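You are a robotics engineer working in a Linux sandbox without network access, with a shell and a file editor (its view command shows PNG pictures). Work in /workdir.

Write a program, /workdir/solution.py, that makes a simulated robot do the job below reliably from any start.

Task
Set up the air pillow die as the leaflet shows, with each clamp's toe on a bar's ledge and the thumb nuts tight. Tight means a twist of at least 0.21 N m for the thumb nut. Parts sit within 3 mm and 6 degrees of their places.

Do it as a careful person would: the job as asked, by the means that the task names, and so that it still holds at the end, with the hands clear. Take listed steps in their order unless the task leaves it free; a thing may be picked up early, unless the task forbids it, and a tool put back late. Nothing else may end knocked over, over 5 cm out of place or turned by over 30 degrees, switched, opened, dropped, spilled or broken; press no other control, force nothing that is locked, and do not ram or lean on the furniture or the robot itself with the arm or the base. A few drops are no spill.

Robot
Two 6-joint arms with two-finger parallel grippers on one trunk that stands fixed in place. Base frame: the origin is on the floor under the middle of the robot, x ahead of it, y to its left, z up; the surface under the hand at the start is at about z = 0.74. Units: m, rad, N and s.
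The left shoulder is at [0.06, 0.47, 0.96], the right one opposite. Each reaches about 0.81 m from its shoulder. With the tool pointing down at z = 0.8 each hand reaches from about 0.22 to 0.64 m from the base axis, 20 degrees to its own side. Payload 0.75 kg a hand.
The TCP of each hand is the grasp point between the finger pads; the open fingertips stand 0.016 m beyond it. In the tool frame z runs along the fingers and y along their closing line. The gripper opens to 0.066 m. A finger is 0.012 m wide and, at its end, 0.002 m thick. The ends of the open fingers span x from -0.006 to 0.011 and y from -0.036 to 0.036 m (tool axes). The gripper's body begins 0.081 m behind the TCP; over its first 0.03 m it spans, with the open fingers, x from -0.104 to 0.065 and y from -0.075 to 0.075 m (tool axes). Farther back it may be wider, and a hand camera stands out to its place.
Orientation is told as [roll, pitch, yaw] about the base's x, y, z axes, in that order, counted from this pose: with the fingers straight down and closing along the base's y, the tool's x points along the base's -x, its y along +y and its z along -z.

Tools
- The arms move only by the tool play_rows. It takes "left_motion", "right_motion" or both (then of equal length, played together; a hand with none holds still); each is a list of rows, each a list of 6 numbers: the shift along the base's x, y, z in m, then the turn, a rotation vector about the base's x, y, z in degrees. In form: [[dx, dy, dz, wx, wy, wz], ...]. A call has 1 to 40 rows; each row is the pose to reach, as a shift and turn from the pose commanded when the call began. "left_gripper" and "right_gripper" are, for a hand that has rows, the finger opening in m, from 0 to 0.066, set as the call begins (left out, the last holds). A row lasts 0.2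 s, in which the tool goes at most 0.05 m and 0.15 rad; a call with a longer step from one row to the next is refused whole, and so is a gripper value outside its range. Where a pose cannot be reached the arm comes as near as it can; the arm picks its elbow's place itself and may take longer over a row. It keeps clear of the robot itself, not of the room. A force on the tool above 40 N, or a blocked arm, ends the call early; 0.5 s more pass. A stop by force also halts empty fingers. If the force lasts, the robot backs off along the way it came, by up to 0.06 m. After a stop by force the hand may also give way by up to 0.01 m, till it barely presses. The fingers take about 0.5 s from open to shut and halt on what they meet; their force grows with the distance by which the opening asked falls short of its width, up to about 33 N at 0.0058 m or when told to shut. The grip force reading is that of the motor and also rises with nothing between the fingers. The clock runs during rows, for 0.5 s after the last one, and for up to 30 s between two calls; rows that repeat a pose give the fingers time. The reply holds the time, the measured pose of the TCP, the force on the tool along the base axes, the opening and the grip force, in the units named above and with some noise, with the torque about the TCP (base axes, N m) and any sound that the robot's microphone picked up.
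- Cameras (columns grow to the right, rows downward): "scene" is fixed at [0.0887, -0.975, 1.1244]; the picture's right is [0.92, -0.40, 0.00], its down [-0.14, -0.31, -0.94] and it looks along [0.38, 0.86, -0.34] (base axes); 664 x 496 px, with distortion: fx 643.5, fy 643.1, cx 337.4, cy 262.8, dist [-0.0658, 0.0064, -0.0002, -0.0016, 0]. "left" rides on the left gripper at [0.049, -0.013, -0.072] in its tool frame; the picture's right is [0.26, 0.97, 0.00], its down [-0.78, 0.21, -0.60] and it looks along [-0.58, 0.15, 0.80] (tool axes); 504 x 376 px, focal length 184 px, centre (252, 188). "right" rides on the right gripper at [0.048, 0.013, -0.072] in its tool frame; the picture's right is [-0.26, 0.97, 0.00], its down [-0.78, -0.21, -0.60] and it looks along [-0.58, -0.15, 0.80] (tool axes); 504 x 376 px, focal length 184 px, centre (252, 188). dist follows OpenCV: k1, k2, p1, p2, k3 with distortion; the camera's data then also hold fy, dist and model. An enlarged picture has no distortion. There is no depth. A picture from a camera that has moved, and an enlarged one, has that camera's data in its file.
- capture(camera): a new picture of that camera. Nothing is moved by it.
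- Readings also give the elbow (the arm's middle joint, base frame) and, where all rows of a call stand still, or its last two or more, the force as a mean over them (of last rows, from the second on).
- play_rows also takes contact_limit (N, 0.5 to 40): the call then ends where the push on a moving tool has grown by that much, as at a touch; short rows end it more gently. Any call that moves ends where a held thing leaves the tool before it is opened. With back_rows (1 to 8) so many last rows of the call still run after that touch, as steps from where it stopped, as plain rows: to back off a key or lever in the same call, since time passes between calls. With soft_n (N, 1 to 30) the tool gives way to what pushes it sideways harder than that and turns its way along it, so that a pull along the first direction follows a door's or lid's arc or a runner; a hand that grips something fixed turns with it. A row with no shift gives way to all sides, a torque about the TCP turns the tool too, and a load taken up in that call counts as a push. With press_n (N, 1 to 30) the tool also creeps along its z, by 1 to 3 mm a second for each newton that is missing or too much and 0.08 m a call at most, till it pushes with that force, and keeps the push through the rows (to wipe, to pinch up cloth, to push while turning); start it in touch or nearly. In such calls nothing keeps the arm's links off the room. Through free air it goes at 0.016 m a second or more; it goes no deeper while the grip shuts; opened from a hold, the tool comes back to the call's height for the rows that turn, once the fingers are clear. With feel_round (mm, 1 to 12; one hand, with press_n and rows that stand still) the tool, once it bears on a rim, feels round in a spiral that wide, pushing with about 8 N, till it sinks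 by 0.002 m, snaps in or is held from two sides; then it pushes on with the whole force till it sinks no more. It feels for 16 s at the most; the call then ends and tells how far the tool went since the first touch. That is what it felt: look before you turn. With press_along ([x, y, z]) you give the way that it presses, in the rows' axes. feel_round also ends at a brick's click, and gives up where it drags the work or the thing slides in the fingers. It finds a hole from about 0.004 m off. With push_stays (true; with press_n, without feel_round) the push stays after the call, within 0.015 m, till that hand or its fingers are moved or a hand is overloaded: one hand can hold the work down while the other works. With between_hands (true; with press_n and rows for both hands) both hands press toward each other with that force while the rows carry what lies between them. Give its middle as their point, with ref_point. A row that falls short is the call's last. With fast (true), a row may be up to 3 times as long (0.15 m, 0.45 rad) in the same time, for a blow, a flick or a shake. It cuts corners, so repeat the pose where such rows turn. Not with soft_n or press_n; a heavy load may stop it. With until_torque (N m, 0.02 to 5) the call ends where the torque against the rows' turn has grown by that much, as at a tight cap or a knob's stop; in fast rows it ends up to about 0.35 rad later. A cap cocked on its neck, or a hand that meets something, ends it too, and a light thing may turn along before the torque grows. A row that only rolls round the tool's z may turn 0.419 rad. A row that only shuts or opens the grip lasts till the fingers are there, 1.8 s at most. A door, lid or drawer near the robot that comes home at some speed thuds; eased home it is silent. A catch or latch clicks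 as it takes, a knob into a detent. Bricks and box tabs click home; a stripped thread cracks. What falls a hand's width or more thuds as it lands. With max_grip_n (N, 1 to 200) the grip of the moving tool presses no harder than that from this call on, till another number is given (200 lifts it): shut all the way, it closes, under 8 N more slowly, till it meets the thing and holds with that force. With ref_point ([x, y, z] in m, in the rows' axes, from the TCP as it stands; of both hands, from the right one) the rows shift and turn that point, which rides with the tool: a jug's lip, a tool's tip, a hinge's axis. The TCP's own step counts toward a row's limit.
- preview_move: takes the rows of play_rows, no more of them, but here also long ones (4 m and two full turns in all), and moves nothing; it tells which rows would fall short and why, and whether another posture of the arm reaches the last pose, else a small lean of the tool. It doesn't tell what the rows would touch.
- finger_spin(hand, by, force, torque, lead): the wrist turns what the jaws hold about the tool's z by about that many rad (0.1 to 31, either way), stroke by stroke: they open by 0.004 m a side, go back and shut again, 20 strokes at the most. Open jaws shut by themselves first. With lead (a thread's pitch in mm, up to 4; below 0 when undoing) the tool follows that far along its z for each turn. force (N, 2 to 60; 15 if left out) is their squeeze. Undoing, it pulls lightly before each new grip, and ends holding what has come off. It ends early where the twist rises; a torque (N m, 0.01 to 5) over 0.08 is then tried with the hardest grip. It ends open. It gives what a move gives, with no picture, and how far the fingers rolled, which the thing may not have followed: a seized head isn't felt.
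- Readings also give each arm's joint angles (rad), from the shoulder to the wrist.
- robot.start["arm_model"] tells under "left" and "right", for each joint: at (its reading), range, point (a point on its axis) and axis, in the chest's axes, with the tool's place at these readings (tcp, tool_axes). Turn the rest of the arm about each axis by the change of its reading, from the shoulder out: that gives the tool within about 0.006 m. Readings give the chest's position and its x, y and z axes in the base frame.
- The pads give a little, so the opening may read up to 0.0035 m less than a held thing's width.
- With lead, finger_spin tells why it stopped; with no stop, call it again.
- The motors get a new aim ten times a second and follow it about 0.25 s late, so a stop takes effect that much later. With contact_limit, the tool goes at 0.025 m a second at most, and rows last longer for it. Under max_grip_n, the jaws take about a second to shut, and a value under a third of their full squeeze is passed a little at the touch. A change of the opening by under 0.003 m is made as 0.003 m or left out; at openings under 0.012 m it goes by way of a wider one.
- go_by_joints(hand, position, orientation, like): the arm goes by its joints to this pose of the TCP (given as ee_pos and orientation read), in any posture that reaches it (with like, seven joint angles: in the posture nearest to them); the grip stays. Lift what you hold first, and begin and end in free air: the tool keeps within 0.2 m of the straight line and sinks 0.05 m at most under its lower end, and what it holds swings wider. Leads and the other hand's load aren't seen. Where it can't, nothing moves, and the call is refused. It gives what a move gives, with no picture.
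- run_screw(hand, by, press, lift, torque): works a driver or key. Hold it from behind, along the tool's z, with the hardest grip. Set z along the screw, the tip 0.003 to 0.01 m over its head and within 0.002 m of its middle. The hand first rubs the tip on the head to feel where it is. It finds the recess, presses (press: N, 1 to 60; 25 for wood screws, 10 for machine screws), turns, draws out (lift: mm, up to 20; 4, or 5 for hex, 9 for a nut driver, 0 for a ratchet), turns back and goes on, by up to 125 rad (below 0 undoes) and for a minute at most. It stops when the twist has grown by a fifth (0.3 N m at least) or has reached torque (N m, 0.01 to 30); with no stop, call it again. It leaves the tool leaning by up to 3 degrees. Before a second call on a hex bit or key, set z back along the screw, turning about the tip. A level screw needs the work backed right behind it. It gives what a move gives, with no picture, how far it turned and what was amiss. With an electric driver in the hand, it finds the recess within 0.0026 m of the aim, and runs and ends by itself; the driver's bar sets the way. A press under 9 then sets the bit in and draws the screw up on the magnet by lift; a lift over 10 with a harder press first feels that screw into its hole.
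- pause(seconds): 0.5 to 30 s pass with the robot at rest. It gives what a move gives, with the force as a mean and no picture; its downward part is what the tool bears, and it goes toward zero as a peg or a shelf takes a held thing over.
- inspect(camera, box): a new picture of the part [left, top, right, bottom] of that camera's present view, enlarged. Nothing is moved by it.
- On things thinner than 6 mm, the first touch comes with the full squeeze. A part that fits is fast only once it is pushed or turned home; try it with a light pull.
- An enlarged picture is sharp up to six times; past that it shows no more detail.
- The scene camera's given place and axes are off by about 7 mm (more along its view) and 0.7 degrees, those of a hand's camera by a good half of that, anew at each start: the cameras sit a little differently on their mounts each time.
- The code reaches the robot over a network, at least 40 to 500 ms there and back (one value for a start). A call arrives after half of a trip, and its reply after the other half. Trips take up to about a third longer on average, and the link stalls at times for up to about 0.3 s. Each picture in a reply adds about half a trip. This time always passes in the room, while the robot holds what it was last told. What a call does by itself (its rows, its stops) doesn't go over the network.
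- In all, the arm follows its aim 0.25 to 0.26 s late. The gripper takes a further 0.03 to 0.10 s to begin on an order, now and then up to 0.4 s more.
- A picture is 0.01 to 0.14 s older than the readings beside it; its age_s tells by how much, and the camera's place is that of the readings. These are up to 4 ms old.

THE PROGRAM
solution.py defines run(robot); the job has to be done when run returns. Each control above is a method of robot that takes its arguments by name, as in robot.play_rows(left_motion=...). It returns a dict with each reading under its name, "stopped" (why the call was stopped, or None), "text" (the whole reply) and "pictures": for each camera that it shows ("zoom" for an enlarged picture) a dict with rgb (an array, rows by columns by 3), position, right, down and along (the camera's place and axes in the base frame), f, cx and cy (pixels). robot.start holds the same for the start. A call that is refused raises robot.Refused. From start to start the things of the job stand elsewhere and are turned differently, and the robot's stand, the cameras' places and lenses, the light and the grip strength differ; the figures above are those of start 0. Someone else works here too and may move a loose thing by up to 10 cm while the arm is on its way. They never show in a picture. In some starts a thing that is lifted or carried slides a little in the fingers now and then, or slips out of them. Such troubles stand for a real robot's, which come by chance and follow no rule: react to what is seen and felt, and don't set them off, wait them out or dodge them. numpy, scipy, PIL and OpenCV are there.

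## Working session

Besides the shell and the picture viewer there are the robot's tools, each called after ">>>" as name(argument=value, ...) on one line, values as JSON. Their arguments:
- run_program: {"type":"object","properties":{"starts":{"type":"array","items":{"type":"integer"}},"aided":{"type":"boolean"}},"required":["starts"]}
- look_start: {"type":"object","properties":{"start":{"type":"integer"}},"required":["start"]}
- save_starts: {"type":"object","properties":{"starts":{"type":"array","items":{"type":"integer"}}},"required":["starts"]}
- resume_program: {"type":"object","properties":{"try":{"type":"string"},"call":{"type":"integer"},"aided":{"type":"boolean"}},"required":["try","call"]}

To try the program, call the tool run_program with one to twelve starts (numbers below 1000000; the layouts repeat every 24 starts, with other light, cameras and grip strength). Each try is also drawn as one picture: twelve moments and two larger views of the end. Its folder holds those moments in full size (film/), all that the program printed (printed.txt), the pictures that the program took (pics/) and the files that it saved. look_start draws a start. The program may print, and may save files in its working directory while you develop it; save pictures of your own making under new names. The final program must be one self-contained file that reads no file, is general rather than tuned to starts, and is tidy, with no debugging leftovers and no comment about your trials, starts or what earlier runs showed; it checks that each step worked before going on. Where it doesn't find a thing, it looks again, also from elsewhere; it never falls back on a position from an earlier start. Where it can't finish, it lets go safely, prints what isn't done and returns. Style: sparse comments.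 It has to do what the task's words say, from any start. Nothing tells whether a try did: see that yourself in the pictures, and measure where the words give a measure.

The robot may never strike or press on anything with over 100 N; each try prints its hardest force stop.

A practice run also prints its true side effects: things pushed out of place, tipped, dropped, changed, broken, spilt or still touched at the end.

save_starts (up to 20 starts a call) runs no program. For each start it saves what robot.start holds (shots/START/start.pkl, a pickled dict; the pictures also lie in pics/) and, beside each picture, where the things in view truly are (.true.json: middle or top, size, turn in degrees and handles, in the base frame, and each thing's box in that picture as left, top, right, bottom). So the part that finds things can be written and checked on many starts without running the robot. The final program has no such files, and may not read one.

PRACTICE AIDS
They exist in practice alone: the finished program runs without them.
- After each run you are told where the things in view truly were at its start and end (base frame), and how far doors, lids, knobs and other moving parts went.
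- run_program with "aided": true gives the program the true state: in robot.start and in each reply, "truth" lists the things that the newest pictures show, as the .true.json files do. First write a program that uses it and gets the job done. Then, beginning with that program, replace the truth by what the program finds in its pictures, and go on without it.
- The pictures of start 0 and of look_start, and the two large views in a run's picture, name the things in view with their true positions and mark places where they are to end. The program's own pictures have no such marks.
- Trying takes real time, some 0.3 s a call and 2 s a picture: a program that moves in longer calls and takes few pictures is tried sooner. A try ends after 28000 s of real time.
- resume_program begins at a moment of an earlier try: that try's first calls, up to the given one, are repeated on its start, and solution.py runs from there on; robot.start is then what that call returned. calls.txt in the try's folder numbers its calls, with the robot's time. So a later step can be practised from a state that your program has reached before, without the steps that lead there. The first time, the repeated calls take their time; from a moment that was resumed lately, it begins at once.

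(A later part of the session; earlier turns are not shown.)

```bash
cd /workdir && cat src/move.py src/world.py
```

```text
class Workplace:
    """The two arms and the bench: moving through free air, and looking."""

    def __init__(self, robot):
        scene = Picture(robot.start["pictures"]["scene"])
        plate = find_plate(scene)
        x, y, _ = (scene.told @ plate.t)[:3, 3]
        self.robot, self.bench = robot, Bench(shift(-x, -y, TABLE - 0.74))
        self.arms = [Arm(robot, hand, self.bench.base) for hand in ("left", "right")]
        self.active, self.upset = None, False
        cam, seeds = inv(plate.t), []
        for y, yaw in itertools.product((-0.15, 0, 0.15), np.linspace(-0.2, 0.2, 5)):
            for score, t in slide_search(scene, MESH["leaflet"], plate.t @ shift(0.24, y, TABLE) @ rz(yaw), 60, count=1):
                seeds.append((score, shift(*on_level(scene, cam, scene.project(t[:3, 3]), TABLE)) @ rz(yaw)))
        seeds.sort(key=lambda s: -s[0])
        self.bench.leaflet = find_leaflet(scene, cam, [t for _, t in seeds[:8]], 0.05).t
        self.cells = np.array([(x, y, TABLE) for x in np.arange(-0.19, 0.3, 0.04) for y in np.arange(-0.66, 0.67, 0.04)])
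        self.unseen = np.ones(len(self.cells), bool)
        dbg("scene", plate.score, self.bench.base[:3, 3] * -1000, self.bench.leaflet[:3, 3] * 1000)  #DBG

    def home(self, arm):
        return arm.chain.ik(shift(0.33, 0.42 * arm.side, 1.0) @ DOWN)

    def cloud(self, arm, opening=None):
        pts = np.vstack([finger_points(arm.opening if opening is None else opening), body_points(arm.side)])
        if arm.held:
            load = part_points(arm.held)
            pts = np.vstack([pts, np.c_[apply(inv(arm.grasp), load[:, :3]), load[:, 3]]])
        return pts

    def hover(self, arm, t, least=0.0):
        """The pose above t at which the hand and its load clear all that stands near."""
        cloud = self.cloud(arm)
        return shift(z=max(self.bench.ceiling(t[:3, 3]) - (apply(t, cloud[:, :3])[:, 2] - cloud[:, 3]).min(), least)) @ t

    def rise(self, arm, least=0.0):
        goal = self.hover(arm, arm.pose, least)
        if goal[2, 3] > arm.pose[2, 3] + 0.005:
            first = shift(z=min(0.012, goal[2, 3] - arm.pose[2, 3])) @ arm.pose
            arm.follow(arm.line(first, 0.005) + arm.line(goal, 0.015, first))
        if arm.lost:
            arm.sync(arm.ik(shift(z=0.01) @ goal, True))

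    def use(self, arm):
        if self.active not in (None, arm):
            self.travel(self.active, self.home(self.active))
        self.active = arm

    def travel(self, arm, goal, **options):
        """Move to the given joint readings by the lowest way that is clear."""
        self.rise(arm)
        boxes, cloud, ends = self.bench.boxes(), self.cloud(arm), np.array([arm.q, goal])
        poses = arm.fk(ends)
        enough = min(0.01, clearance(boxes, poses, cloud).min() - 0.003)
        inward = (arm.shoulder - poses[:, :3, 3]) * [1, 1, 0]
        inward *= np.clip(norm(inward) - 0.33, 0, 0.3)[:, None] / norm(inward)[:, None]
        best = None
        for lift, pull in ((0, 0), (0.03, 0), (0.03, 0.2), (0.07, 0.2), (0.07, 0.5), (0.14, 0.5), (0.14, 1)):
            via = arm.ik(shift(*(inward * pull + [0, 0, lift]).T) @ poses, True)
            stops = [arm.q, *(ends + (via - arm.ik(poses, True) + PI) % (2 * PI) - PI if lift else []), goal]
            fine = np.vstack([np.linspace(a, b, int(np.abs(b - a).sum() / 0.05) + 2) for a, b in zip(stops, stops[1:])])
            room = min(clearance(boxes, arm.fk(fine), cloud).min(), arm.slack(fine).min() + 0.06)
            if best is None or room > best[0]:
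                best = room, stops
            if room > enough:
                break
        room, stops = best
        if room < enough: dbg("travel room", room * 1000, enough * 1000)  #DBG
        arm.follow([q for a, b in zip(stops, stops[1:]) for q in arm.arc(a, b)], **options)

    def viewpoints(self, arm, point, distance, yaws=np.arange(12) * PI / 6, swing=0.0):
        """Reachable joint readings that show a point clear of the fingers, and how slanted each view is."""
        away = math.atan2(*(point - arm.shoulder)[1::-1]) + swing
        slant, yaw = np.array(list(itertools.product(np.radians(np.arange(0, 61, 12)), yaws))).T
        tools = shift(*point) @ rz(away) @ ry(-slant) @ rz(yaw + PI / 2) @ rx(PI) @ shift(z=-distance) @ rx(-0.42) @ arm.tool
        q, cloud = arm.ik(tools), self.cloud(arm)
        good = apply(tools, cloud[:, :3])[..., 2].min(1) > self.bench.ceiling(point)
        good &= (arm.slack(q) > 0.02) & (np.abs(q[:, 3]) < 1.4)
        good[good] = clearance(self.bench.boxes(), tools[good], cloud, 0.03) > 0.025
        bent = good & (q[:, 2] > arm.chain.bend + 0.4)
        good = bent if bent.any() else good
        return q[good], slant[good]

    def look(self, arm):
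        """Take a picture, and learn from it what there is to learn."""
        view = View(self.bench, arm)
        view.plate = sight_plate(view)
        if len(arm.sights) > 2:
            self.unseen &= ~self.covers(view.pic, view.cam, scan(view))
        return view

    def covers(self, pic, cam, clear):
        out = np.ones(len(self.cells), bool)
        for corner in ((-0.03, -0.03, 0), (-0.03, 0.03, 0), (0.03, -0.03, 0), (0.03, 0.03, 0), (0, 0, 0.03)):
            pts = apply(inv(cam), self.cells + corner)
            uv = pic.project(pts)
            out &= (pts[:, 2] > 0.02) & pic.shows(uv)
        uv = pic.project(apply(inv(cam), self.cells))
        return out if clear is None else out & (sample(clear.astype(np.uint8), uv.clip(-9, 999)) > 0)

    def calibrate(self, arm):
        self.use(arm)
        arm.jaws(0.066)
        for q in self.viewpoints(arm, np.array([-0.1, 0.3 * arm.side, 0]), 0.25)[0][:6]:
            if sight_fingers(arm):
                break
            self.travel(arm, q)
        plan = [(0, 0, 0.32, 0), (-0.02, 0.03, 0.27, 1.2), (-0.02, 0.03, 0.27, -1.2), (-0.05, 0.06, 0.22, 2.2),
                (-0.05, 0.06, 0.22, -2.2), (0.06, -0.05, 0.24, 0)]
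        for k, (x, y, distance, yaw) in enumerate(plan * 3):
            if k >= len(plan) and len(arm.sights) >= 5:
                break
            q, slant = self.viewpoints(arm, np.array([x, y * arm.side, 0]), distance, yaw + np.array([0, -0.4, 0.4]))
            if len(q):
                self.travel(arm, q[0])
                view = self.look(arm)
                dbg("cal", arm.hand, view.plate, slant[0], arm.q)  #DBG
                if not view.plate and len(arm.sights) == 1:
                    arm.forget()
                if view.plate and len(arm.sights) > 2:
                    fit = find_leaflet(view.pic, view.cam, [self.bench.leaflet], 0.01, view.others())
                    dbg("leaflet", fit.score, fit.count, apart(fit.t, self.bench.leaflet) * 1000)  #DBG
                    if fit.score > 0.65 and fit.count > 40:
                        self.bench.leaflet = fit.t
        dbg("params", arm.params * 1000)  #DBG
        return len(arm.sights) >= 4

    def nearest(self, point):
        return min((a for a in self.arms if not a.held), key=lambda a: norm((point - a.shoulder)[:2]) - 0.08 * (a is self.active))

    def inspect(self, point, distance=0.27, variant=0):
        """Look at a place from where most of the unseen table shows too."""
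        arm = self.nearest(point)
        q, slant = self.viewpoints(arm, point, distance, (np.arange(12) + variant / 3) * PI / 6)
        if len(q) == 0 or norm((point - arm.shoulder)[:2]) > 0.85:
            return None
        gain = [(self.unseen & self.covers(arm.frame, cam, None) & (norm(self.cells - cam[:3, 3]) < 1.6 * cam[2, 3])).sum()
                for cam in arm.camera(q)]
        self.use(arm)
        self.travel(arm, q[np.argmax(0.5 * np.log(np.add(gain, 3)) - 2 * slant - 0.1 * np.abs(q - arm.q).max(1))], opening=0.066)
        return self.look(arm)

    def size_up(self, part):
        """Tell from several sides which way up a part lies that has been found again."""
        place, rivals, results = part.centre, part.rivals, []
        arm = self.nearest(place)
        for swing in (-1.1, 0, 1.1):
            q, slant = self.viewpoints(arm, place, 0.17 + part.mesh.radius, swing=swing)
            if len(q):
                self.use(arm)
                self.travel(arm, q[np.argmin(np.abs(slant - 0.63) + 0.05 * np.abs(q - arm.q).max(1))], opening=0.066)
                sight_plate(View(self.bench, arm))
                view = closeup(self.bench, arm, part.mesh, part.pose)
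                results.append([])
                for k, (part.pose, part.flat) in enumerate(rivals):
                    fit = view.fit(part, part.pose, freedom(part, 0.6))
                    part.pose, rivals[k] = fit.t, (fit.t, part.flat)
                    worth = fit.score - 0.35 + 0.04 * part.flat - min(40 * self.bench.sunk(part), 0.12)
                    results[-1].append((fit.count * worth, fit.score))
                evidence, score = np.mean(results, 0).T
                part.pose, part.flat = rivals[evidence.argmax()]
                keep("fit", kind=part.kind, t=inv(view.cam) @ part.pose)  #DBG
        part.rivals = []
        if results: dbg("sized", part.kind, part.flat, part.centre * 1000, part.pose[2, :3], evidence.argmax(), score[evidence.argmax()], [(round(evidence[k]), int(rivals[k][1]), np.round(rivals[k][0][2, :3], 1).tolist()) for k in np.argsort(-evidence)[:4]])  #DBG
        if results and score[evidence.argmax()] > 0.42:
            self.bench.presume(part, 0.012, 0.012)
        else:
            self.bench.lose(part, False)

    def search(self, near=None, variant=0, radius=2.0):
        """Look over the table, first at what was glimpsed, till every part is known."""
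        bench, tried = self.bench, []
        under = apply(inv(bench.leaflet), self.cells)
        shown = (under[:, 0] < -0.01) | (np.abs(under[:, 1]) > 0.22)
        if near is not None:
            bench.leads, self.unseen = [near], norm(self.cells - near) < radius
        while bench.missing() and (near is None or bench.mislaid):
            origin = self.active.pose[:3, 3] if near is None else near
            known = [b for part in bench.parts for b in part.boxes()]
            bench.leads = [p for p in bench.leads if all(norm(p - t) > 0.035 for t in tried)
                           and (p is near or clearance(known, shift(*p), POINT) > 0.006)]
            spots = [*bench.leads, *self.cells[self.unseen & shown]]
            if not spots:
                break
            point = spots[np.argmin(norm(spots - origin) + 2 * (near is None) * norm(spots) * (not bench.leads)
                                    + (np.arange(len(spots)) >= len(bench.leads)) * (9 if near is None else 0.1))]
            tried.append(point)
            self.unseen &= norm(self.cells - point) > 0.001
            self.inspect(point, (0.27, 0.2, 0.16)[variant % 3], variant)
            for part in [p for p in bench.parts if p.rivals]:
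                self.size_up(part)
            dbg("search", self.active.hand, point * 1000, len(bench.leads), self.unseen.sum(), bench.missing())  #DBG

    def begin(self):
        for arm in self.arms:
            if arm.lost:
                arm.sync(self.home(arm))
        ready = all([self.calibrate(arm) for arm in self.arms])
        if ready:
            self.search()
        return ready


TABLE = -0.016
POINT = np.zeros((1, 4))
COUNT = {"ring": 1, "spot": 2, "corner": 4, "long": 2, "short": 2, "clamp": 4, "nut": 4}
WIDTH = {"ring": 0.04, "spot": 0.02, "corner": 0.012, "long": 0.012, "short": 0.012, "clamp": 0.024, "nut": 0.027}
MASS = {"ring": 0.13, "spot": 0.05, "corner": 0.15, "long": 0.38, "short": 0.19, "clamp": 0.07, "nut": 0.05}
BRASS = ("ring", "spot", "corner", "long", "short")
BARS = ("long", "short")
ROUND = ("ring", "spot", "nut")
STUDS = [rz(k * PI / 2) @ shift(d) for k, d in enumerate((0.102, 0.132, 0.102, 0.132))]
SEATS = {
    "ring": [shift(0, 0.04)],
    "spot": [shift(0, -0.0121), shift(0, -0.05)],
    "corner": [shift(0.03 * x, 0.06 * y, -0.006) @ rz(math.atan2(y, x)) @ shift(0.03) for x in (1, -1) for y in (1, -1)],
    "long": [rz(a) @ shift(0.06, 0, -0.006) for a in (0, PI)],
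    "short": [rz(a) @ shift(0.09, 0, -0.006) for a in (PI / 2, -PI / 2)],
    "clamp": STUDS,
    "nut": [t @ shift(z=0.01) for t in STUDS],
}
SLIDES = {"corner": shift(-0.03) @ rz(np.r_[-3:0, 1:4] * 0.115) @ shift(0.03),
          **{kind: shift(y=np.r_[-2:0, 1:3] * 0.004) for kind in BARS}}
# The ways in which a part can lie, upright first, and about how many fresh grips it takes to stand it up.
LYING = {
    **{kind: [(ry(PI / 2), 1), (rx(PI), 2)] for kind in ROUND},
    "corner": [(ry(-PI / 2), 1), (ry(1.89), 1.3), (rx(PI), 2)],
    "long": [(rx(PI / 2), 1), (rx(-PI / 2), 1), (ry(-PI / 2), 2), (ry(1.89), 2.5)],
    "short": [(rx(PI / 2), 1), (rx(-PI / 2), 1), (ry(-PI / 2), 1), (ry(1.89), 1.3)],
    "clamp": [(ry(PI / 2), 1), (rx(PI / 2), 1.7), (rx(-PI / 2), 1.7), (rx(PI), 2)],
}


def grounded(kind, turns):
    """Turned poses of a part, resting on the origin."""
    x, y, _ = np.moveaxis(apply(turns, MESH[kind].centre), -1, 0)
    return shift(-x, -y, -(turns[..., 2, :3] @ MESH[kind].verts.T + turns[..., 2, 3:]).min(-1)) @ turns


RESTS = {kind: grounded(kind, np.array([np.eye(4)] + [turn for turn, _ in LYING[kind]])) for kind in COUNT}


def box(x0, x1, y0, y1, z0, z1, round_=0.0, frame=np.eye(4)):
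    low, high = np.array([x0, y0, z0]) / 1000, np.array([x1, y1, z1]) / 1000
    return frame @ shift(*(low + high) / 2), (high - low) / 2, round_ / 1000


def post(r, z0, z1, frame=np.eye(4)):
    return box(-r, r, -r, r, z0, z1, r, frame)


def rib(half, frame=np.eye(4)):
    return [box(-6, 6, -half, half, 0, 24.5, 0, frame), box(-2.5, 2.5, -half, half, 0, 32, 0, frame),
            box(0, 12, -half, half, 0, 5.7, 0, frame)]


SOLID = {
    "ring": [post(20, 0, 26)],
    "spot": [post(10, 0, 26)],
    "corner": [b for a in np.radians([-30, 0, 30]) for b in rib(9, shift(-0.03) @ rz(a) @ shift(0.0297))],
    "long": rib(59.2),
    "short": rib(29.2),
    "clamp": [box(-26, 14, -12, 12, 0, 10), box(-34, 0, -12, 12, 0, 6)],
    "nut": [post(14, 0, 14)],
}
FIXED = [box(-220, 900, -900, 900, -100, -16), box(-125, 125, -155, 155, -50, 0), post(12, -9, 7, SEATS["ring"][0]),
         *(post(4, -9, 9, t) for t in SEATS["spot"]), *(post(4, -9, 16, t) for t in STUDS),
         *(box(4, 16, y, y + 2.8, -9, 3.8, 0, t) for t in STUDS for y in (12.7, -15.5))]


def in_groove(place):
    return np.abs(norm(np.maximum(np.abs(place[..., :2]) - [0.03, 0.06], 0)) - 0.033) < 0.0115


def finger_points(opening):
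    depth = np.array([15.7, 13, 10, 7, 4, 0, -5, -10, -16, -22, -28, -34, -40, -46, -53, -60]) / 1000
    x0, x1, y0, y1 = (np.interp(-depth, -FINGER[:, 0], FINGER[:, k]) for k in range(1, 5))
    return np.vstack([np.c_[x0 + (x1 - x0) * u, s * (opening / 2 + y0 + (y1 - y0) * v), depth, (0.0157 - depth) * 0.05]
                      for s in (1, -1) for u in (0, 0.33, 0.67, 1) for v in (0, 1)])


def body_points(side):
    """Points on the gripper's body, each with the room that it should be given."""
    rail = [(x, y, z, 4) for x in (-24, 0, 24) for y in np.linspace(-76, 76, 14) for z in (-66, -99)]
    cube = [(x, y - 13 * side, z, 3) for x, z in ((45, -63), (56, -64), (63, -69), (70, -75), (72, -90))
            for y in (-13, -4, 4, 13)]
    depth_camera = [(x, y, z, 5) for x, z in ((-100, -92), (-111, -114), (-85, -98), (-70, -105), (-55, -112),
                                              (-62, -138), (-87, -126)) for y in (-23, -8, 8, 23)]
    wrist = [(0, 0, z, 42) for z in range(-120, -241, -30)]
    return np.array(rail + cube + depth_camera + wrist) / 1000


def part_points(part):
    mesh = part.mesh
    a, b = mesh.verts[mesh.edges].swapaxes(0, 1)
    pts = np.vstack([a + (b - a) * f for f in np.linspace(0, 1, int(norm(b - a).max() / 0.008) + 2)])
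    pts = pts[np.unique(np.round(pts / 0.005), axis=0, return_index=True)[1]]
    return np.c_[pts, np.zeros(len(pts))]


def clearance(boxes, poses, cloud, cap=0.02):
    """For each pose, the least room between the cloud's points and the boxes."""
    pts = apply(poses.reshape(-1, 4, 4), cloud[:, :3]).reshape(-1, 3).astype(np.float32)
    pad = np.tile(cloud[:, 3], len(pts) // len(cloud))
    room = np.full(len(pts), cap)
    low = np.flatnonzero(pts[:, 2] - pad < 0.035 + cap)
    for frame, half, radius in boxes:
        reach = np.abs(frame[:3, :3]) @ half + cap
        near = low if frame[2, 3] + reach[2] < 0.035 + cap else np.arange(len(pts))
        for k in (1, 0, 2):
            near = near[np.abs(pts[near, k] - frame[k, 3]) < reach[k] + pad[near]]
        if len(near):
            d = np.abs((pts[near] - frame[:3, 3]) @ frame[:3, :3]) - half + [radius, radius, 0]
            flat = norm(np.maximum(d[:, :2], 0)) + np.minimum(d[:, :2].max(1), 0) - radius
            gap = np.hypot(np.maximum(flat, 0), np.maximum(d[:, 2], 0)) + np.minimum(np.maximum(flat, d[:, 2]), 0)
            room[near] = np.minimum(room[near], gap - pad[near])
    return room.reshape(poses.shape[:-2] + (len(cloud),)).min(-1)


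class Part:
    """`flat`: it lies on a level. `doubted`: it may have been knocked from its seat. `rivals`: ways it may lie."""

    def __init__(self, kind, where, flat=True):
        self.kind, self.mesh, self.pose, self.flat = kind, MESH[kind], where, flat
        self.seat, self.doubted, self.rivals, self.failures = None, False, [], 0
        self.low, self.felt, self.tight = False, 0.0, False

    @property
    def fallen(self):
        return self.pose[2, 2] < 0.95

    @property
    def top(self):
        return apply(self.pose, self.mesh.verts)[:, 2].max()

    @property
    def centre(self):
        return apply(self.pose, self.mesh.centre)

    def boxes(self, where=None):
        return [((self.pose if where is None else where) @ t, half, r) for t, half, r in SOLID[self.kind]]


class Bench:
    """What is known to stand where."""

    def __init__(self, base):
        self.base, self.parts, self.leaflet = base, [], None
        self.leads, self.ghosts, self.mislaid, self.last_seen, self.sought = [], [], set(), np.zeros(3), True

    def boxes(self, skip=None):
        out = FIXED + [box(-300, 178, -620, 620, 0, 834, 0, self.base)]
        if self.leaflet is not None:
            out.append(box(-6, 90, -222, 222, -20, 310, 0, self.leaflet @ ry(PI / 6)))
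        return out + [b for p in self.parts if p is not skip for b in p.boxes()]

    def add(self, part):
        """A new sighting replaces what it overlaps, and the oldest of its kind if there are too many."""
        loose = self.loose()
        clash = [p for p in loose if clearance(p.boxes(), part.pose, part_points(part)) < -0.003]
        same = [p for p in self.parts if p.kind == part.kind and p not in clash]
        if len(same) >= COUNT[part.kind]:
            clash += sorted((p for p in same if p in loose), key=lambda p: norm(p.centre - part.centre))[:1]
        self.parts = [p for p in self.parts if p not in clash] + [part]
        self.mislaid &= set(self.missing())

    def lose(self, part, real=True):
        self.parts, self.sought = [p for p in self.parts if p is not part], False
        self.mislaid.add(part.kind)
        if real:
            self.last_seen = part.centre
        else:
            self.ghosts.append(part.centre)

    def presume(self, part, side, up):
        """Take an upright part this near an open seat to be in it, till a look tells otherwise."""
        for seat in SEATS[part.kind]:
            off = apart(part.pose, seat)
            if not self.seated(seat) and not part.fallen and norm(off[:2]) < side and off[2] < up:
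                part.seat, part.doubted = seat, True
        return part.seat is not None

    def loose(self):
        return [p for p in self.parts if p.seat is None]

    def blockers(self, kind, seat):
        return [p for p in self.loose() if p.kind == kind and clearance(p.boxes(), seat @ shift(z=0.003), part_points(p)) < 0]

    def missing(self):
        return [k for k in COUNT if sum(p.kind == k for p in self.parts) < COUNT[k]]

    def doubt(self, place, radius):
        for part in self.parts:
            part.doubted |= part.seat is not None and clearance(part.boxes(), shift(*place[:2], 0.005), POINT, 0.1) < radius

    def ceiling(self, place):
        """The height above which the air near a place is free."""
        return 0.018 + max([0.026] + [p.top for p in self.parts if norm((p.centre - place)[:2]) < 0.2])

    def seated(self, seat):
        return next((p for p in self.parts if p.seat is seat), None)

    def level(self, place):
        return np.where((np.abs(place[..., 0]) < 0.125) & (np.abs(place[..., 1]) < 0.155), 0.0, TABLE)

    def sunk(self, part):
        """By how much a part's pose would put it through what it lies on."""
        pts = apply(part.pose, part.mesh.verts)
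        return max((self.level(pts) - 0.006 * in_groove(pts) - pts[:, 2]).max() - 0.001, 0)

    def on_table(self, place, margin=0.0):
        x, y = place[..., 0], place[..., 1]
        return (x > margin - 0.22) & (x < 0.36 - margin) & (np.abs(y) < 0.69 - margin)
```

```bash
cd /workdir && cat src/job.py
```

```text
LEAD = 0.00125 / (2 * PI)
TIGHT = 0.21
PATIENCE = 9000
NAMES = {"ring": "valve ring", "spot": "spot electrodes", "corner": "corner electrodes", "long": "long bars",
         "short": "short bars", "clamp": "toe clamps", "nut": "thumb nuts"}
# Where to try a part next when it does not go in.
AROUND = [(0, 0)] * 2 + [(r * math.cos(a), r * math.sin(a)) for r in (0.0013, 0.0024) for a in np.arange(6) * 7 * PI / 6]


def sits(kind, where, seat):
    off = apart(where, seat)
    return (norm(off[:2]) < 0.0025 and abs(off[2]) < 0.002 and norm(off[3:5]) < 0.07
            and (kind in ROUND or abs(off[5]) < 0.09))


class Job(Workplace):
    """Picking, seating and tightening, with a check after each."""

    def locate(self, arm, part):
        """Measure a loose part from near by; one that is not there is given up as lost."""
        if part in self.bench.parts:
            view = closeup(self.bench, arm, part.mesh, part.pose)
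            fit = view.slide(part, view.fit(part, part.pose, freedom(part, 0.4)), freedom(part, 0.4))
            colour = view.coloured(part, fit.t)
            dbg("  seen", fit.score, fit.count, colour, apart(fit.t, part.pose) * 1000)  #DBG
            keep("fit", kind=part.kind, t=inv(view.cam) @ fit.t)  #DBG
            mirroring = self.bench.level(part.centre) > TABLE
            if fit.score > 0.4 and colour > 0.6 or fit.score > 0.62 and (colour > 0.3 or mirroring):
                part.pose = fit.t
                return True
            self.bench.lose(part)
        return False

    def pick(self, move):
        arm, part, tool = move.arm, move.part, move.grasp.tool
        planned, twist = part.pose, inv(part.pose) @ move.source
        self.use(arm)
        self.travel(arm, arm.ik(self.hover(arm, move.source @ tool, 0.04), True), opening=0.066)
        self.look(arm)
        if not self.locate(arm, part) or strides(planned, part.pose, 0.004, 0.08) > 1:
            return
        part.failures += 1
        miss = arm.settle(shift(z=0.008) @ part.pose @ twist @ tool, 0.0015, 0.003, 0.01, 3, opening=move.opening)
        if miss[2] < 0.005 and self.locate(arm, part):
            miss = arm.settle(part.pose @ twist @ tool, 0.001, 0.001, 0.003, 8)
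            if miss[2] < 0.003:
                arm.jaws(0)
                dbg("  closed", arm.opening * 1000, move.grasp.width * 1000)  #DBG
                if abs(arm.opening - move.grasp.width + 0.0005) < (0.0045 if move.target is None else 0.002):
                    off = apart(inv(part.pose @ twist) @ arm.pose, tool, PAD[:3, 3])
                    arm.held, arm.grasp = part, nudge(tool, off * [1, 0, 1, 0, 1, 0], PAD[:3, 3])
                    arm.load = MASS[part.kind]
                    part.failures, part.flat = part.failures - 1, move.target is not None
                    self.bench.parts.remove(part)
                else:
                    if arm.opening < 0.003 and part.failures > 2:
                        self.bench.lose(part)
                    arm.jaws(min(max(move.opening, arm.opening + 0.008), 0.066))
        self.rise(arm)

    def regard(self, arm):
        """Measure how the part lies in the fingers; tells whether that is clear."""
        part, tool = arm.held, arm.pose
        where, pad = tool @ inv(arm.grasp), (tool @ PAD)[:3, 3]
        view = closeup(self.bench, arm, part.mesh, where)
        ahead = np.cross(tool[:3, 1], [0, 0, 1])
        axes = np.array([ahead / norm(ahead), tool[:3, 1], np.cross(ahead, tool[:3, 1]) / norm(ahead)]).T
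        lever = np.cross(axes.T, apply(where, part.mesh.centre) - pad).T
        jac = np.block([[axes, lever], [np.zeros((3, 3)), axes]])
        firm, loose = (jac @ np.diag(np.square(s)) @ jac.T for s in ([0.002, 0.0006, 0.0004, 0.015, 0.04, 0.04],
                                                                     [0.008, 0.0006, 0.006, 0.02, 0.3, 0.15]))
        best, other = view.fit(part, where, firm, 0.003), view.fit(part, where, loose, 0.006)
        if max(best.score, other.score) < 0.62:
            frame = pose(axes, pad)
            starts = [frame @ shift(x, 0, z) @ ry(a) @ inv(frame) @ where
                      for x in (0, -0.006, 0.006) for z in (0, -0.005) for a in (0, -0.25, 0.25)]
            other = max([other] + [view.fit(part, t, loose) for t in starts], key=lambda f: f.score)
        dbg("  inhand", best.score, other.score, best.count, apart(best.t, where) * 1000, apart(other.t, where) * 1000, arm.opening * 1000)  #DBG
        if other.score > best.score + 0.06:
            best = other
        best = view.slide(part, best, firm if best.score > 0.55 else loose)
        keep("fit", kind=part.kind, t=inv(view.cam) @ best.t)  #DBG
        if best.score > 0.42:
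            arm.grasp = inv(best.t) @ tool
        return best.score > 0.42

    def let_go(self, arm, room):
        part, arm.held, arm.load = arm.held, None, 0.0
        part.pose = arm.pose @ inv(arm.grasp)
        self.bench.parts.append(part)
        arm.jaws(min(arm.opening + room, 0.066))
        self.rise(arm, 0.03)
        return part

    def set_down(self, arm, target):
        part = arm.held
        arm.settle(shift(z=0.006) @ target @ arm.grasp, 0.002, 0.003, tries=2)
        arm.follow(arm.line(shift(z=-0.0015) @ target @ arm.grasp, 0.003), False)
        self.let_go(arm, 0.012).pose = target
        if not part.flat or target[2, 2] < 0.999:
            self.bench.lose(part)

    def deliver(self, arm, seat, may_seat=True):
        """Bring the held part to its seat, or to a place from which it can be taken better."""
        part = arm.held
        self.rise(arm)
        may_seat &= self.regard(arm) and (part.kind not in ROUND or norm((arm.grasp @ PAD)[:2, 3]) < 0.005)
        grasp, move = arm.grasp, Plan(self.bench, self.arms, part, seat).from_hand(arm, may_seat)
        if move is None:
            move = Move(0, arm, part, part.pose, False)
        dbg(" PUT", move.seated, move.cost, apart(move.target, seat) * 1000 if move.seated else (move.target[:3, 3] * 1000, move.target[2, :3]))  #DBG
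        self.travel(arm, arm.ik(self.hover(arm, move.target @ arm.grasp), True))
        self.look(arm)
        self.regard(arm)
        if strides(grasp, arm.grasp, 0.003, 0.08) > 1:
            return
        if not move.seated:
            if clearance(self.bench.boxes()[2:], move.target, part_points(part)) > 0.002 or move.target is part.pose:
                self.set_down(arm, move.target)
        elif self.insert(arm, move.target, seat):
            self.let_go(arm, 0.0085 if part.kind == "nut" else 0.0065)
            part.seat = seat
            self.check(part)
            for corner, _ in self.gap(part.kind, seat):
                corner.doubted = True
        else:
            part.failures += 1
            self.blame(part, seat)
            self.deliver(arm, seat, False)

    def check(self, part):
        """Leave a part counted as seated only if it is seen to sit."""
        sitting, part.doubted = self.confirm(part, part.seat), False
        if not sitting:
            part.seat, part.flat, part.failures = None, False, part.failures + 1
        if sitting is None:
            self.bench.lose(part)

    def gap(self, kind, seat):
        """The corners at the ends of a bar's seat, and by how much each stands back from the bar's end."""
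        out = []
        for corner in (p for p in self.bench.parts if p.kind == "corner" and p.seat is not None and kind in BARS):
            ends = apply(inv(seat) @ corner.pose @ shift(-0.03) @ rz([PI / 4, -PI / 4]), [[0.025, 0, 0], [0.035, 0, 0]])
            out += [(end[0, 1], corner, np.abs(end[:, 1]).min() - MESH[kind].verts[:, 1].max())
                    for end in ends if np.abs(end[:, 0]).max() < 0.012]
        return [item[1:] for item in sorted(out, key=lambda item: item[0])]

    def blame(self, part, seat):
        """After a part has not gone in, look again at its neighbours; give a bar more room if it needs it."""
        gap = self.gap(part.kind, seat)
        self.bench.doubt(seat[:3, 3], 0.065)
        if gap and (sum(room for _, room in gap) < -0.001 or part.failures % 3 == 0):
            min(gap, key=lambda item: item[1])[0].seat = None

    def dip(self, arm, target, seat):
        """Bring a bar between its corners, one end first; gives the pose to go on to, or None."""
        kind, grasp, half = arm.held.kind, arm.grasp, arm.held.mesh.verts[:, 1].max()
        gate, gap = ENTRY[kind] - target[2, 3] + seat[2, 3], [room for _, room in self.gap(kind, seat)]
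        room = dict(zip((-1, 1), gap if len(gap) == 2 else (0.0008, 0.0008)))

        def at(end, height, along, drop=0.005):
            return shift(z=gate + height) @ target @ shift(y=end * along) @ rx(-end * drop / half) @ arm.grasp

        cost = {end: rate(arm, self.bench.boxes(), at(end, 0, 0)[None], arm.opening, arm.load, -0.003)[0] for end in room}
        for end in sorted((e for e in room if cost[e] <= min(cost.values()) + 5), key=lambda e: cost[e] + 1000 * room[e]):
            first, last = room[end] - 0.0031, 0.0018 - room[-end]
            arm.settle(at(end, 0.012, first), 0.0008, 0.003, tries=6)
            if arm.settle(at(end, 0.0005, first), 0.002, 0.0015, 0.003, 3)[2] < 0.003:
                across = at(end, 0.0005, max(first, last))
                for _ in range(2):
                    arm.follow(arm.line(across, 0.002), False)
                dbg("  across", end, np.array(gap) * 1000, cost[1], cost[-1], apart(arm.pose @ inv(arm.grasp), across @ inv(arm.grasp))[:3] * 1000)  #DBG
                for height, drop in ((-0.0015, 0.0035), (-0.005, 0.002), (-0.01, 0)):
                    arm.follow(arm.line(at(end, height, last - 0.0003, drop), 0.002), False)
                    dbg("   lower", apart(arm.pose @ inv(arm.grasp), at(end, height, last - 0.0003, drop) @ inv(arm.grasp))[:3] * 1000)  #DBG
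            self.regard(arm)
            slid = strides(grasp, arm.grasp, 0.004, 0.12) > 1
            ends = apply(inv(target) @ arm.pose @ inv(arm.grasp), [[0, half, 0], [0, -half, 0]])
            dbg("  dip", end, ends.ravel() * 1000, apart(arm.grasp, grasp) * 1000)  #DBG
            if ends[:, 2].max() < gate - 0.0035 and not slid:
                return target @ shift(y=end * (max(room[end], last) - room[-end]) / 2)
            arm.follow(arm.line(shift(z=0.012) @ arm.pose, 0.004))
            if slid:
                break

    def insert(self, arm, target, seat):
        """Lower the held part past each edge that can stop it."""
        kind = arm.held.kind
        gate, offsets, above = ENTRY[kind] - target[2, 3] + seat[2, 3], AROUND, 0.0065
        if kind in BARS:
            target, gate, offsets, above = self.dip(arm, target, seat), ENTRY["corner"], AROUND[:8], 0.005
        if target is None:
            return False
        if kind == "corner" and any(p.kind in BARS and p.seat is not None for p in self.bench.parts):
            # Held farther out, a corner passes the bars' ends.
            for height in (0.04, 0.022):
                arm.settle(shift(z=height) @ target @ shift(0.003) @ arm.grasp, 0.001, 0.003, tries=3)
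        depth, height, grasp = max(gate - 0.011, -0.002), gate, arm.grasp
        for k, offset in enumerate(offsets):
            aim = target @ shift(*offset)
            if k:
                arm.follow(arm.line(shift(z=max(gate - height, 0) + above) @ arm.pose, 0.004))
                if k % 4 == 1 or kind in BARS:
                    self.look(arm)
                    self.regard(arm)
                if strides(grasp, arm.grasp, 0.004, 0.1) > 1 or k > 2 and height > gate + 0.004:
                    return False
            goal = aim @ arm.grasp
            arm.settle(shift(z=max(gate, height) + above) @ goal, 0.0006, 0.0025, tries=14)
            for press in (0, 0.003):
                arm.follow(arm.line(shift(z=depth - press) @ goal, 0.003), False)
                height = arm.miss(goal)[2]
                dbg("  down", k, gate * 1000, arm.miss(goal) * 1000)  #DBG
                if height < max(min(depth + 0.004, gate - 0.004), 0.001) or height > gate + 0.004:
                    break
            if height < max(gate - 0.0035, 0.002):
                break
        else:
            return False
        if kind in BARS and abs(apart(target, seat)[4]) > 0.07:
            self.tuck(arm, aim, seat)
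        elif kind == "nut":
            self.start_thread(arm, seat, aim)
        elif kind in SLIDES:
            for _ in range(5):
                along = apart(arm.pose @ inv(arm.grasp), target)[1]
                dbg("  along", along * 1000)  #DBG
                if abs(along) < (0.0007 if kind in BARS else 0.0004):
                    break
                arm.follow(arm.line(shift(z=0.001) @ target @ arm.grasp, 0.003), False)
        elif depth > 0:
            arm.follow(arm.line(shift(z=-0.001) @ goal, 0.003), False)
        return True

    def tuck(self, arm, target, seat):
        """Draw a leaning bar's foot toward its low side, so that the high side comes off the groove's rim."""
        low = seat[:3, 0] * np.sign(apart(target, seat)[4])
        for pull in (0.002, 0.003, 0.004):
            goal = shift(*low * pull) @ target @ arm.grasp
            arm.follow(arm.line(shift(z=0.001) @ goal, 0.002) + arm.line(shift(z=-0.002) @ goal, 0.002, goal), False)
            dbg("  tuck", arm.miss(target @ arm.grasp) * 1000)  #DBG
            if arm.miss(goal)[2] < 0.0012:
                break

    def find_near(self, arm, part, seat):
        """The pose of a part that was let go at its seat, or None."""
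        kind, yaw = part.kind, 0.001 if part.kind in ROUND else 0.06
        arm.jaws(0.066)
        self.look(arm)
        view = closeup(self.bench, arm, part.mesh, seat)
        home = seat @ shift(z=ENTRY[kind] * (kind == "nut"))
        best = view.fit(part, home, [0.0015, 0.0015, 0.002 if kind == "nut" else 0.0005, 0.015, 0.015, yaw], 0.003)
        starts = [home, part.pose, home @ shift(z=0.005)]
        if kind == "clamp":
            starts += [seat @ rz(a) for a in (-0.1, 0.1)]
            starts += [seat @ shift(z=0.003) @ rz(a) @ ry(-0.08) for a in np.radians([-30, -20, -10, 10, 20, 30])]
        if best.score < 0.42:
            beside = slide_search(view.pic, part.mesh, inv(view.cam) @ home, view.pic.f / 10, view.others(part))
            starts += [view.cam @ t for _, t in beside]
        other = max((view.fit(part, t, [0.002, 0.002, 0.003, 0.1, 0.1, 2 * yaw], 0.003) for t in starts), key=lambda f: f.score)
        dbg("  placed", best.score, other.score, best.count, apart(best.t, seat) * 1000, apart(other.t, seat) * 1000, view.coloured(part, best.t))  #DBG
        if other.score > best.score + (0.13 if kind in BRASS else 0.05):
            best = other
        if kind == "corner":
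            best = view.slide(part, best, [0.0015, 0.0015, 0.001, 0.02, 0.02, yaw])
        keep("fit", kind=part.kind, t=inv(view.cam) @ best.t)  #DBG
        if best.score > 0.42:
            return best.t

    def confirm(self, part, seat):
        """Look whether a part sits, and push a clamp straight; tells None if the part is not there."""
        sides = []
        for attempt in range(12):
            where = self.find_near(self.active, part, seat)
            if where is None and self.inspect(seat[:3, 3], 0.16, attempt):
                where = self.find_near(self.active, part, seat)
            if where is None:
                return None
            part.pose, off = where, apart(where, seat)
            if part.kind == "nut":
                return norm(off[:2]) < 0.0035 and norm(off[3:5]) < 0.1
            if part.kind == "corner" and abs(off[1]) > 0.001 * (1 + part.doubted) + 0.0004 * part.failures:
                return False
            if part.kind != "clamp" or norm(off[:2]) > 0.003 or attempt == 11:
                return sits(part.kind, where, seat)
            if sits("clamp", where, seat) and abs(off[5]) < 0.05 + 0.005 * attempt:
                return True
            side = np.sign(off[3] if abs(off[3]) > 0.07 else off[5])
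            if not self.straighten(part, seat, side, 0.001 * min(sides.count(side), 5)):
                return sits("clamp", where, seat)
            sides.append(side)

    def straighten(self, clamp, seat, side, extra):
        """Push a clamp whose heel stands out to one side, by the heel if that is in reach, else by the toe."""
        boxes, lift = self.bench.boxes(clamp), np.clip(2 * apart(clamp.pose, seat)[2], 0, 0.004)
        for side, *where in ((side, (0.008, 0.011), (0.0055, 0.004 + lift), 0.0095 + lift),
                             (-side, (-0.02, -0.015, -0.011), (0.003, 0.005), 0.0085)):
            (poses, own), out = pushes(seat, side, *where), seat[:3, 1] * side
            stand = 0.005 + max((apply(clamp.pose, [[x, 0, 0] for x in where[0]]) - seat[:3, 3]) @ out)
            back = shift(*out * stand)
            cost = own + [np.maximum(*(rate(arm, boxes, t, 0, least=-0.001) for t in (poses, back @ poses))) for arm in self.arms]
            if np.isfinite(cost.min()):
                arm, goal = self.arms[cost.min(1).argmin()], poses[cost.min(0).argmin()]
                dbg("  straighten", arm.hand, where[0][0] > 0, side, extra * 1000, cost.min(), apart(goal, seat @ DOWN) * 1000)  #DBG
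                self.use(arm)
                self.travel(arm, arm.ik(self.hover(arm, back @ goal), True), opening=0.0)
                arm.settle(back @ goal, 0.001, 0.001)
                f0 = np.array(arm.reply[arm.hand + "_force"])  #DBG
                for way in [*np.arange(stand - 0.003, -extra, -0.003), -0.002 - extra, -0.002 - extra]:
                    arm.follow(arm.line(shift(*out * way) @ goal, 0.0015), False)
                    dbg("  pushed", arm.miss(goal)[:3] * 1000, f0, arm.reply[arm.hand + "_force"])  #DBG
                arm.follow(arm.line(shift(z=0.002) @ back @ goal, 0.005))
                self.rise(arm, 0.03)
                return True
        return False

    def orbit(self, arm, seat, tool, height, begin, end, lead=LEAD):
        """Lead the hand round a stud, rising or sinking with the thread."""
        angles = np.linspace(begin, end, int(abs(end - begin) / 0.13) + 2)[1:]
        heights = np.maximum(height + lead * (angles - begin), 0)
        arm.follow(list(arm.ik(seat @ shift(z=heights) @ rz(angles) @ tool)), lead == 0)
        return heights[-1]

    def start_thread(self, arm, seat, target):
        height, begin = ENTRY["nut"] - 0.0015, heading(inv(seat) @ target)
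        poses = seat @ shift(z=ENTRY["nut"] - 0.0005) @ rz(begin - CIRCLE) @ arm.grasp
        free = np.isfinite(rate(arm, self.bench.boxes(), poses, WIDTH["nut"] + 0.008, least=-0.001))
        free[1:] &= np.abs(np.diff(arm.ik(poses)[:, 5])) < 1
        self.orbit(arm, seat, arm.grasp, height, begin, begin - CIRCLE[max(np.append(free, False).argmin() - 3, 0)])

    def nut_height(self, arm, nut, guess):
        view = closeup(self.bench, arm, nut.mesh, nut.seat @ shift(z=guess))
        fit = max((view.fit(nut, nut.seat @ shift(z=z), [0.0004, 0.0004, 0.002, 0.01, 0.01, 0.001], 0.002)
                   for z in (guess, 0, 0.003, 0.006)), key=lambda f: f.score)
        keep("fit", kind="nut", t=inv(view.cam) @ fit.t)  #DBG
        dbg("  height", fit.score, fit.count, guess * 1000, apart(fit.t, nut.seat) * 1000)  #DBG
        height = max(apart(fit.t, nut.seat)[2], 0) if fit.score > 0.4 else guess
        nut.pose = nut.seat @ shift(z=height)
        return height

    def tighten(self, nut):
        """Run a nut down, see that its clamp is still straight, and turn on till the twist is felt."""
        seat, boxes = nut.seat, self.bench.boxes(nut)
        own = np.array([g.cost for g in TURNING]) * (1 + nut.low) + luck(nut, len(TURNING))
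        _, arm, tool, begin, span = min(
            ((cost + extra, arm, g.tool, begin, span) for arm in self.arms
             for g, extra, cost, begin, span in zip(TURNING, own, *sweeps(arm, boxes, seat, tools_of(TURNING), -0.001))),
            key=lambda way: way[0])
        dbg(" TURN", arm.hand, _, math.degrees(math.acos(-tool[2, 2])), tool[2, 3] * 1000, math.degrees(begin), math.degrees(span), arm.ik(seat @ rz(begin) @ tool)[2], arm.reply["time_s"])  #DBG
        if span == 0:
            return
        height, wide, end = apart(nut.pose, seat)[2], WIDTH["nut"] + 0.008, begin - span
        enough, floor = 0.25 / tool[2, 2] ** 2, -1 if nut.low else 0.0012
        self.use(arm)
        self.travel(arm, arm.ik(self.hover(arm, seat @ shift(z=height) @ rz(begin) @ tool), True), opening=0.066)
        self.look(arm)
        first = height = self.nut_height(arm, nut, height)
        turned = seen = 0.0
        while turned < 30 and nut.felt < enough and height > floor:
            if turned:
                self.orbit(arm, seat, tool, height + 0.003, end, begin, 0)
            arm.settle(seat @ shift(z=height + 0.0003) @ rz(begin) @ tool, 0.001, 0.0012, opening=wide)
            if turned > seen + (2.5 if height > 0.001 else 1):
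                seen, height = turned, self.nut_height(arm, nut, height)
            arm.jaws(0)
            dbg("  grip", arm.opening * 1000, arm.twist(), turned, arm.miss(seat @ shift(z=height) @ rz(begin) @ tool) * 1000)  #DBG
            if abs(arm.opening - WIDTH["nut"]) > 0.003:
                nut.doubted, nut.failures = True, nut.failures + 1
                break
            angle = begin
            while angle > end + 0.01 and nut.felt < enough and height > floor:
                step = min(max((height - (0.0005 if nut.low else 0.0009)) / LEAD, 0.1), angle - end)
                try:
                    height, angle, turned = self.orbit(arm, seat, tool, height, angle, angle - step), angle - step, turned + step
                except Upset:
                    # Fingers slide off a nut that will turn no further.
                    nut.felt += 0.15 * (height < 0.0005 and arm.opening < 0.007)
                    raise
                # Turning on past the thread's end can only be the fingers skidding at full squeeze.
                nut.felt += max(arm.twist() - TIGHT, 0) * (height < 0.0007) + 0.035 * step * (height == 0)
                dbg("   step", step, height * 1000, arm.twist(), arm.opening * 1000, arm.miss(seat @ shift(z=height) @ rz(angle) @ tool) * 1000)  #DBG
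                if abs(arm.opening - WIDTH["nut"]) > 0.0015:
                    break
            arm.jaws(wide)
        arm.jaws(wide)
        self.rise(arm, 0.03)
        height = self.nut_height(arm, nut, height)
        nut.felt *= height < 0.0008
        nut.tight = nut.felt >= enough
        if turned >= 30 and height > max(first - 0.0015, 0.002):
            # The thread has not taken: the nut may be upside down.
            nut.seat, nut.rivals = None, [(nut.pose, False), (nut.pose @ shift(z=0.017) @ rx(PI), False)]
        elif not nut.low and height < 0.002:
            clamp = min((p for p in self.bench.parts if p.kind == "clamp"), key=lambda p: norm(p.centre - nut.centre))
            self.confirm(clamp, clamp.seat)
            nut.low = True

    def recover(self):
        arm, bench, part = self.active, self.bench, self.active.held
        if part:
            part.pose = arm.pose @ inv(arm.grasp)
            if arm.dropped():
                arm.held, arm.load = None, 0.0
                bench.doubt(part.centre, 0.06)
                if bench.presume(part, 0.012, 0.06):
                    bench.parts.append(part)
                else:
                    part.pose[2, 3] = 0
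                    bench.lose(part)
            elif part.kind == "nut" and bench.presume(part, 0.0035, ENTRY["nut"] + 0.0025):
                # The thread may have taken it already.
                self.let_go(arm, 0.0085)
        if not arm.held:
            arm.jaws(min(arm.opening + 0.012, 0.066))
        self.rise(arm, 0.01)

    def find(self, kind):
        """Search from ever nearer till what was mislaid, or is missing of this kind, is found."""
        bench = self.bench
        bench.mislaid |= {kind} & set(bench.missing())
        place = bench.last_seen
        for variant, radius in ((0, 2), (1, 0.16), (2, 0.16), (4, 2), (5, 2)):
            for part in bench.loose() if bench.mislaid and variant == 4 else []:
                if norm(part.centre - place) < 0.12:
                    bench.lose(part)
            self.search(place, variant, radius)
        bench.sought = True

    def next_move(self, kind, seat):
        """What has fallen or lies on the plate is taken first."""
        bench = self.bench
        loose = [p for p in bench.loose() if p.kind == kind]
        astray = [p for p in loose if p.fallen or not p.flat or bench.level(p.centre) > TABLE]
        blockers = bench.blockers(kind, seat)
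        for part in sorted(blockers or astray, key=lambda p: (p.failures // 4, norm(p.pose[:3, 3] - seat[:3, 3]))):
            move = (not part.fallen and choose(bench, self.arms, [part], seat)) or rescue(bench, self.arms, part)
            if move:
                return move
        others = [p for p in loose if p not in astray and not blockers]
        return choose(bench, self.arms, others, seat) or next(filter(None, (rescue(bench, self.arms, p) for p in others)), None)

    def advance(self, kind, seat):
        """Do the next thing that an open seat needs; tells whether there is one."""
        bench, holder = self.bench, next((a for a in self.arms if a.held), None)
        doubted = [p for p in bench.parts if p.doubted and p.seat is not None]
        unsure = [p for p in bench.parts if p.rivals]
        if holder:
            self.deliver(holder, seat, holder.held.kind == kind)
        elif bench.mislaid and not bench.sought:
            self.find(kind)
        elif unsure:
            self.size_up(unsure[0])
        elif doubted:
            self.inspect(doubted[0].centre, 0.18)
            self.check(doubted[0])
        elif bench.seated(seat):
            self.tighten(bench.seated(seat))
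        else:
            move = self.next_move(kind, seat)
            dbg("MOVE", kind, move and (move.arm.hand, move.seated, round(move.cost, 1), round(math.degrees(math.acos(-(move.source @ move.grasp.tool)[2, 2]))), move.grasp.width, round(math.degrees(wrap(heading(move.source) - heading(move.part.pose))))), move and move.part.centre * 1000, seat[:3, 3] * 1000, self.active.reply["time_s"])  #DBG
            if move:
                self.pick(move)
            elif bench.blockers(kind, seat):
                part = bench.blockers(kind, seat)[0]
                part.seat, part.doubted = seat, True
            else:
                for part in [p for p in bench.loose() if p.kind == kind]:
                    bench.lose(part)
                self.find(kind)
                return bool(bench.seated(seat) or self.next_move(kind, seat))
        return True

    def open_seats(self):
        return [(kind, seat) for kind in COUNT for seat in SEATS[kind]
                if not self.bench.seated(seat) or kind == "nut" and not self.bench.seated(seat).tight]

    def attempt(self, step, *args):
        """Tells whether a step came off, or None if it was upset."""
        try:
            if self.upset:
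                self.recover()
            self.upset = False
            return step(*args)
        except (Upset, ValueError, IndexError, cv2.error):
            dbg("UPSET", _tb.format_exc()[-700:] if not isinstance(__import__("sys").exc_info()[1], Upset) else __import__("sys").exc_info()[1])  #DBG
            self.upset = True

    def work(self):
        tries = collections.Counter()
        while self.open_seats() and self.active.reply["time_s"] < PATIENCE:
            kind, seat = self.open_seats()[0]
            tries[id(seat)] += 1
            if tries[id(seat)] > 50 or self.attempt(self.advance, kind, seat) is False:
                break

    def finish(self):
        if self.active and self.active.held:
            self.deliver(self.active, SEATS[self.active.held.kind][0], False)
        if not any(arm.held for arm in self.arms):
            self.use(None)
        return self.active is None


def run(robot):
    job = Job(robot)
    if any(job.attempt(job.begin) for _ in range(3)):
        job.work()
    clear = any(job.attempt(job.finish) for _ in range(10))
    undone = [*dict.fromkeys(NAMES[kind] for kind, _ in job.open_seats())] + ["clearing the hands"] * (not clear)
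    print("Not done: " + ", ".join(undone) + "." if undone else "The die is set up and its nuts are tight.")
    dbg("END", job.arms[0].reply["time_s"], job.arms[1].reply["time_s"])  #DBG
```

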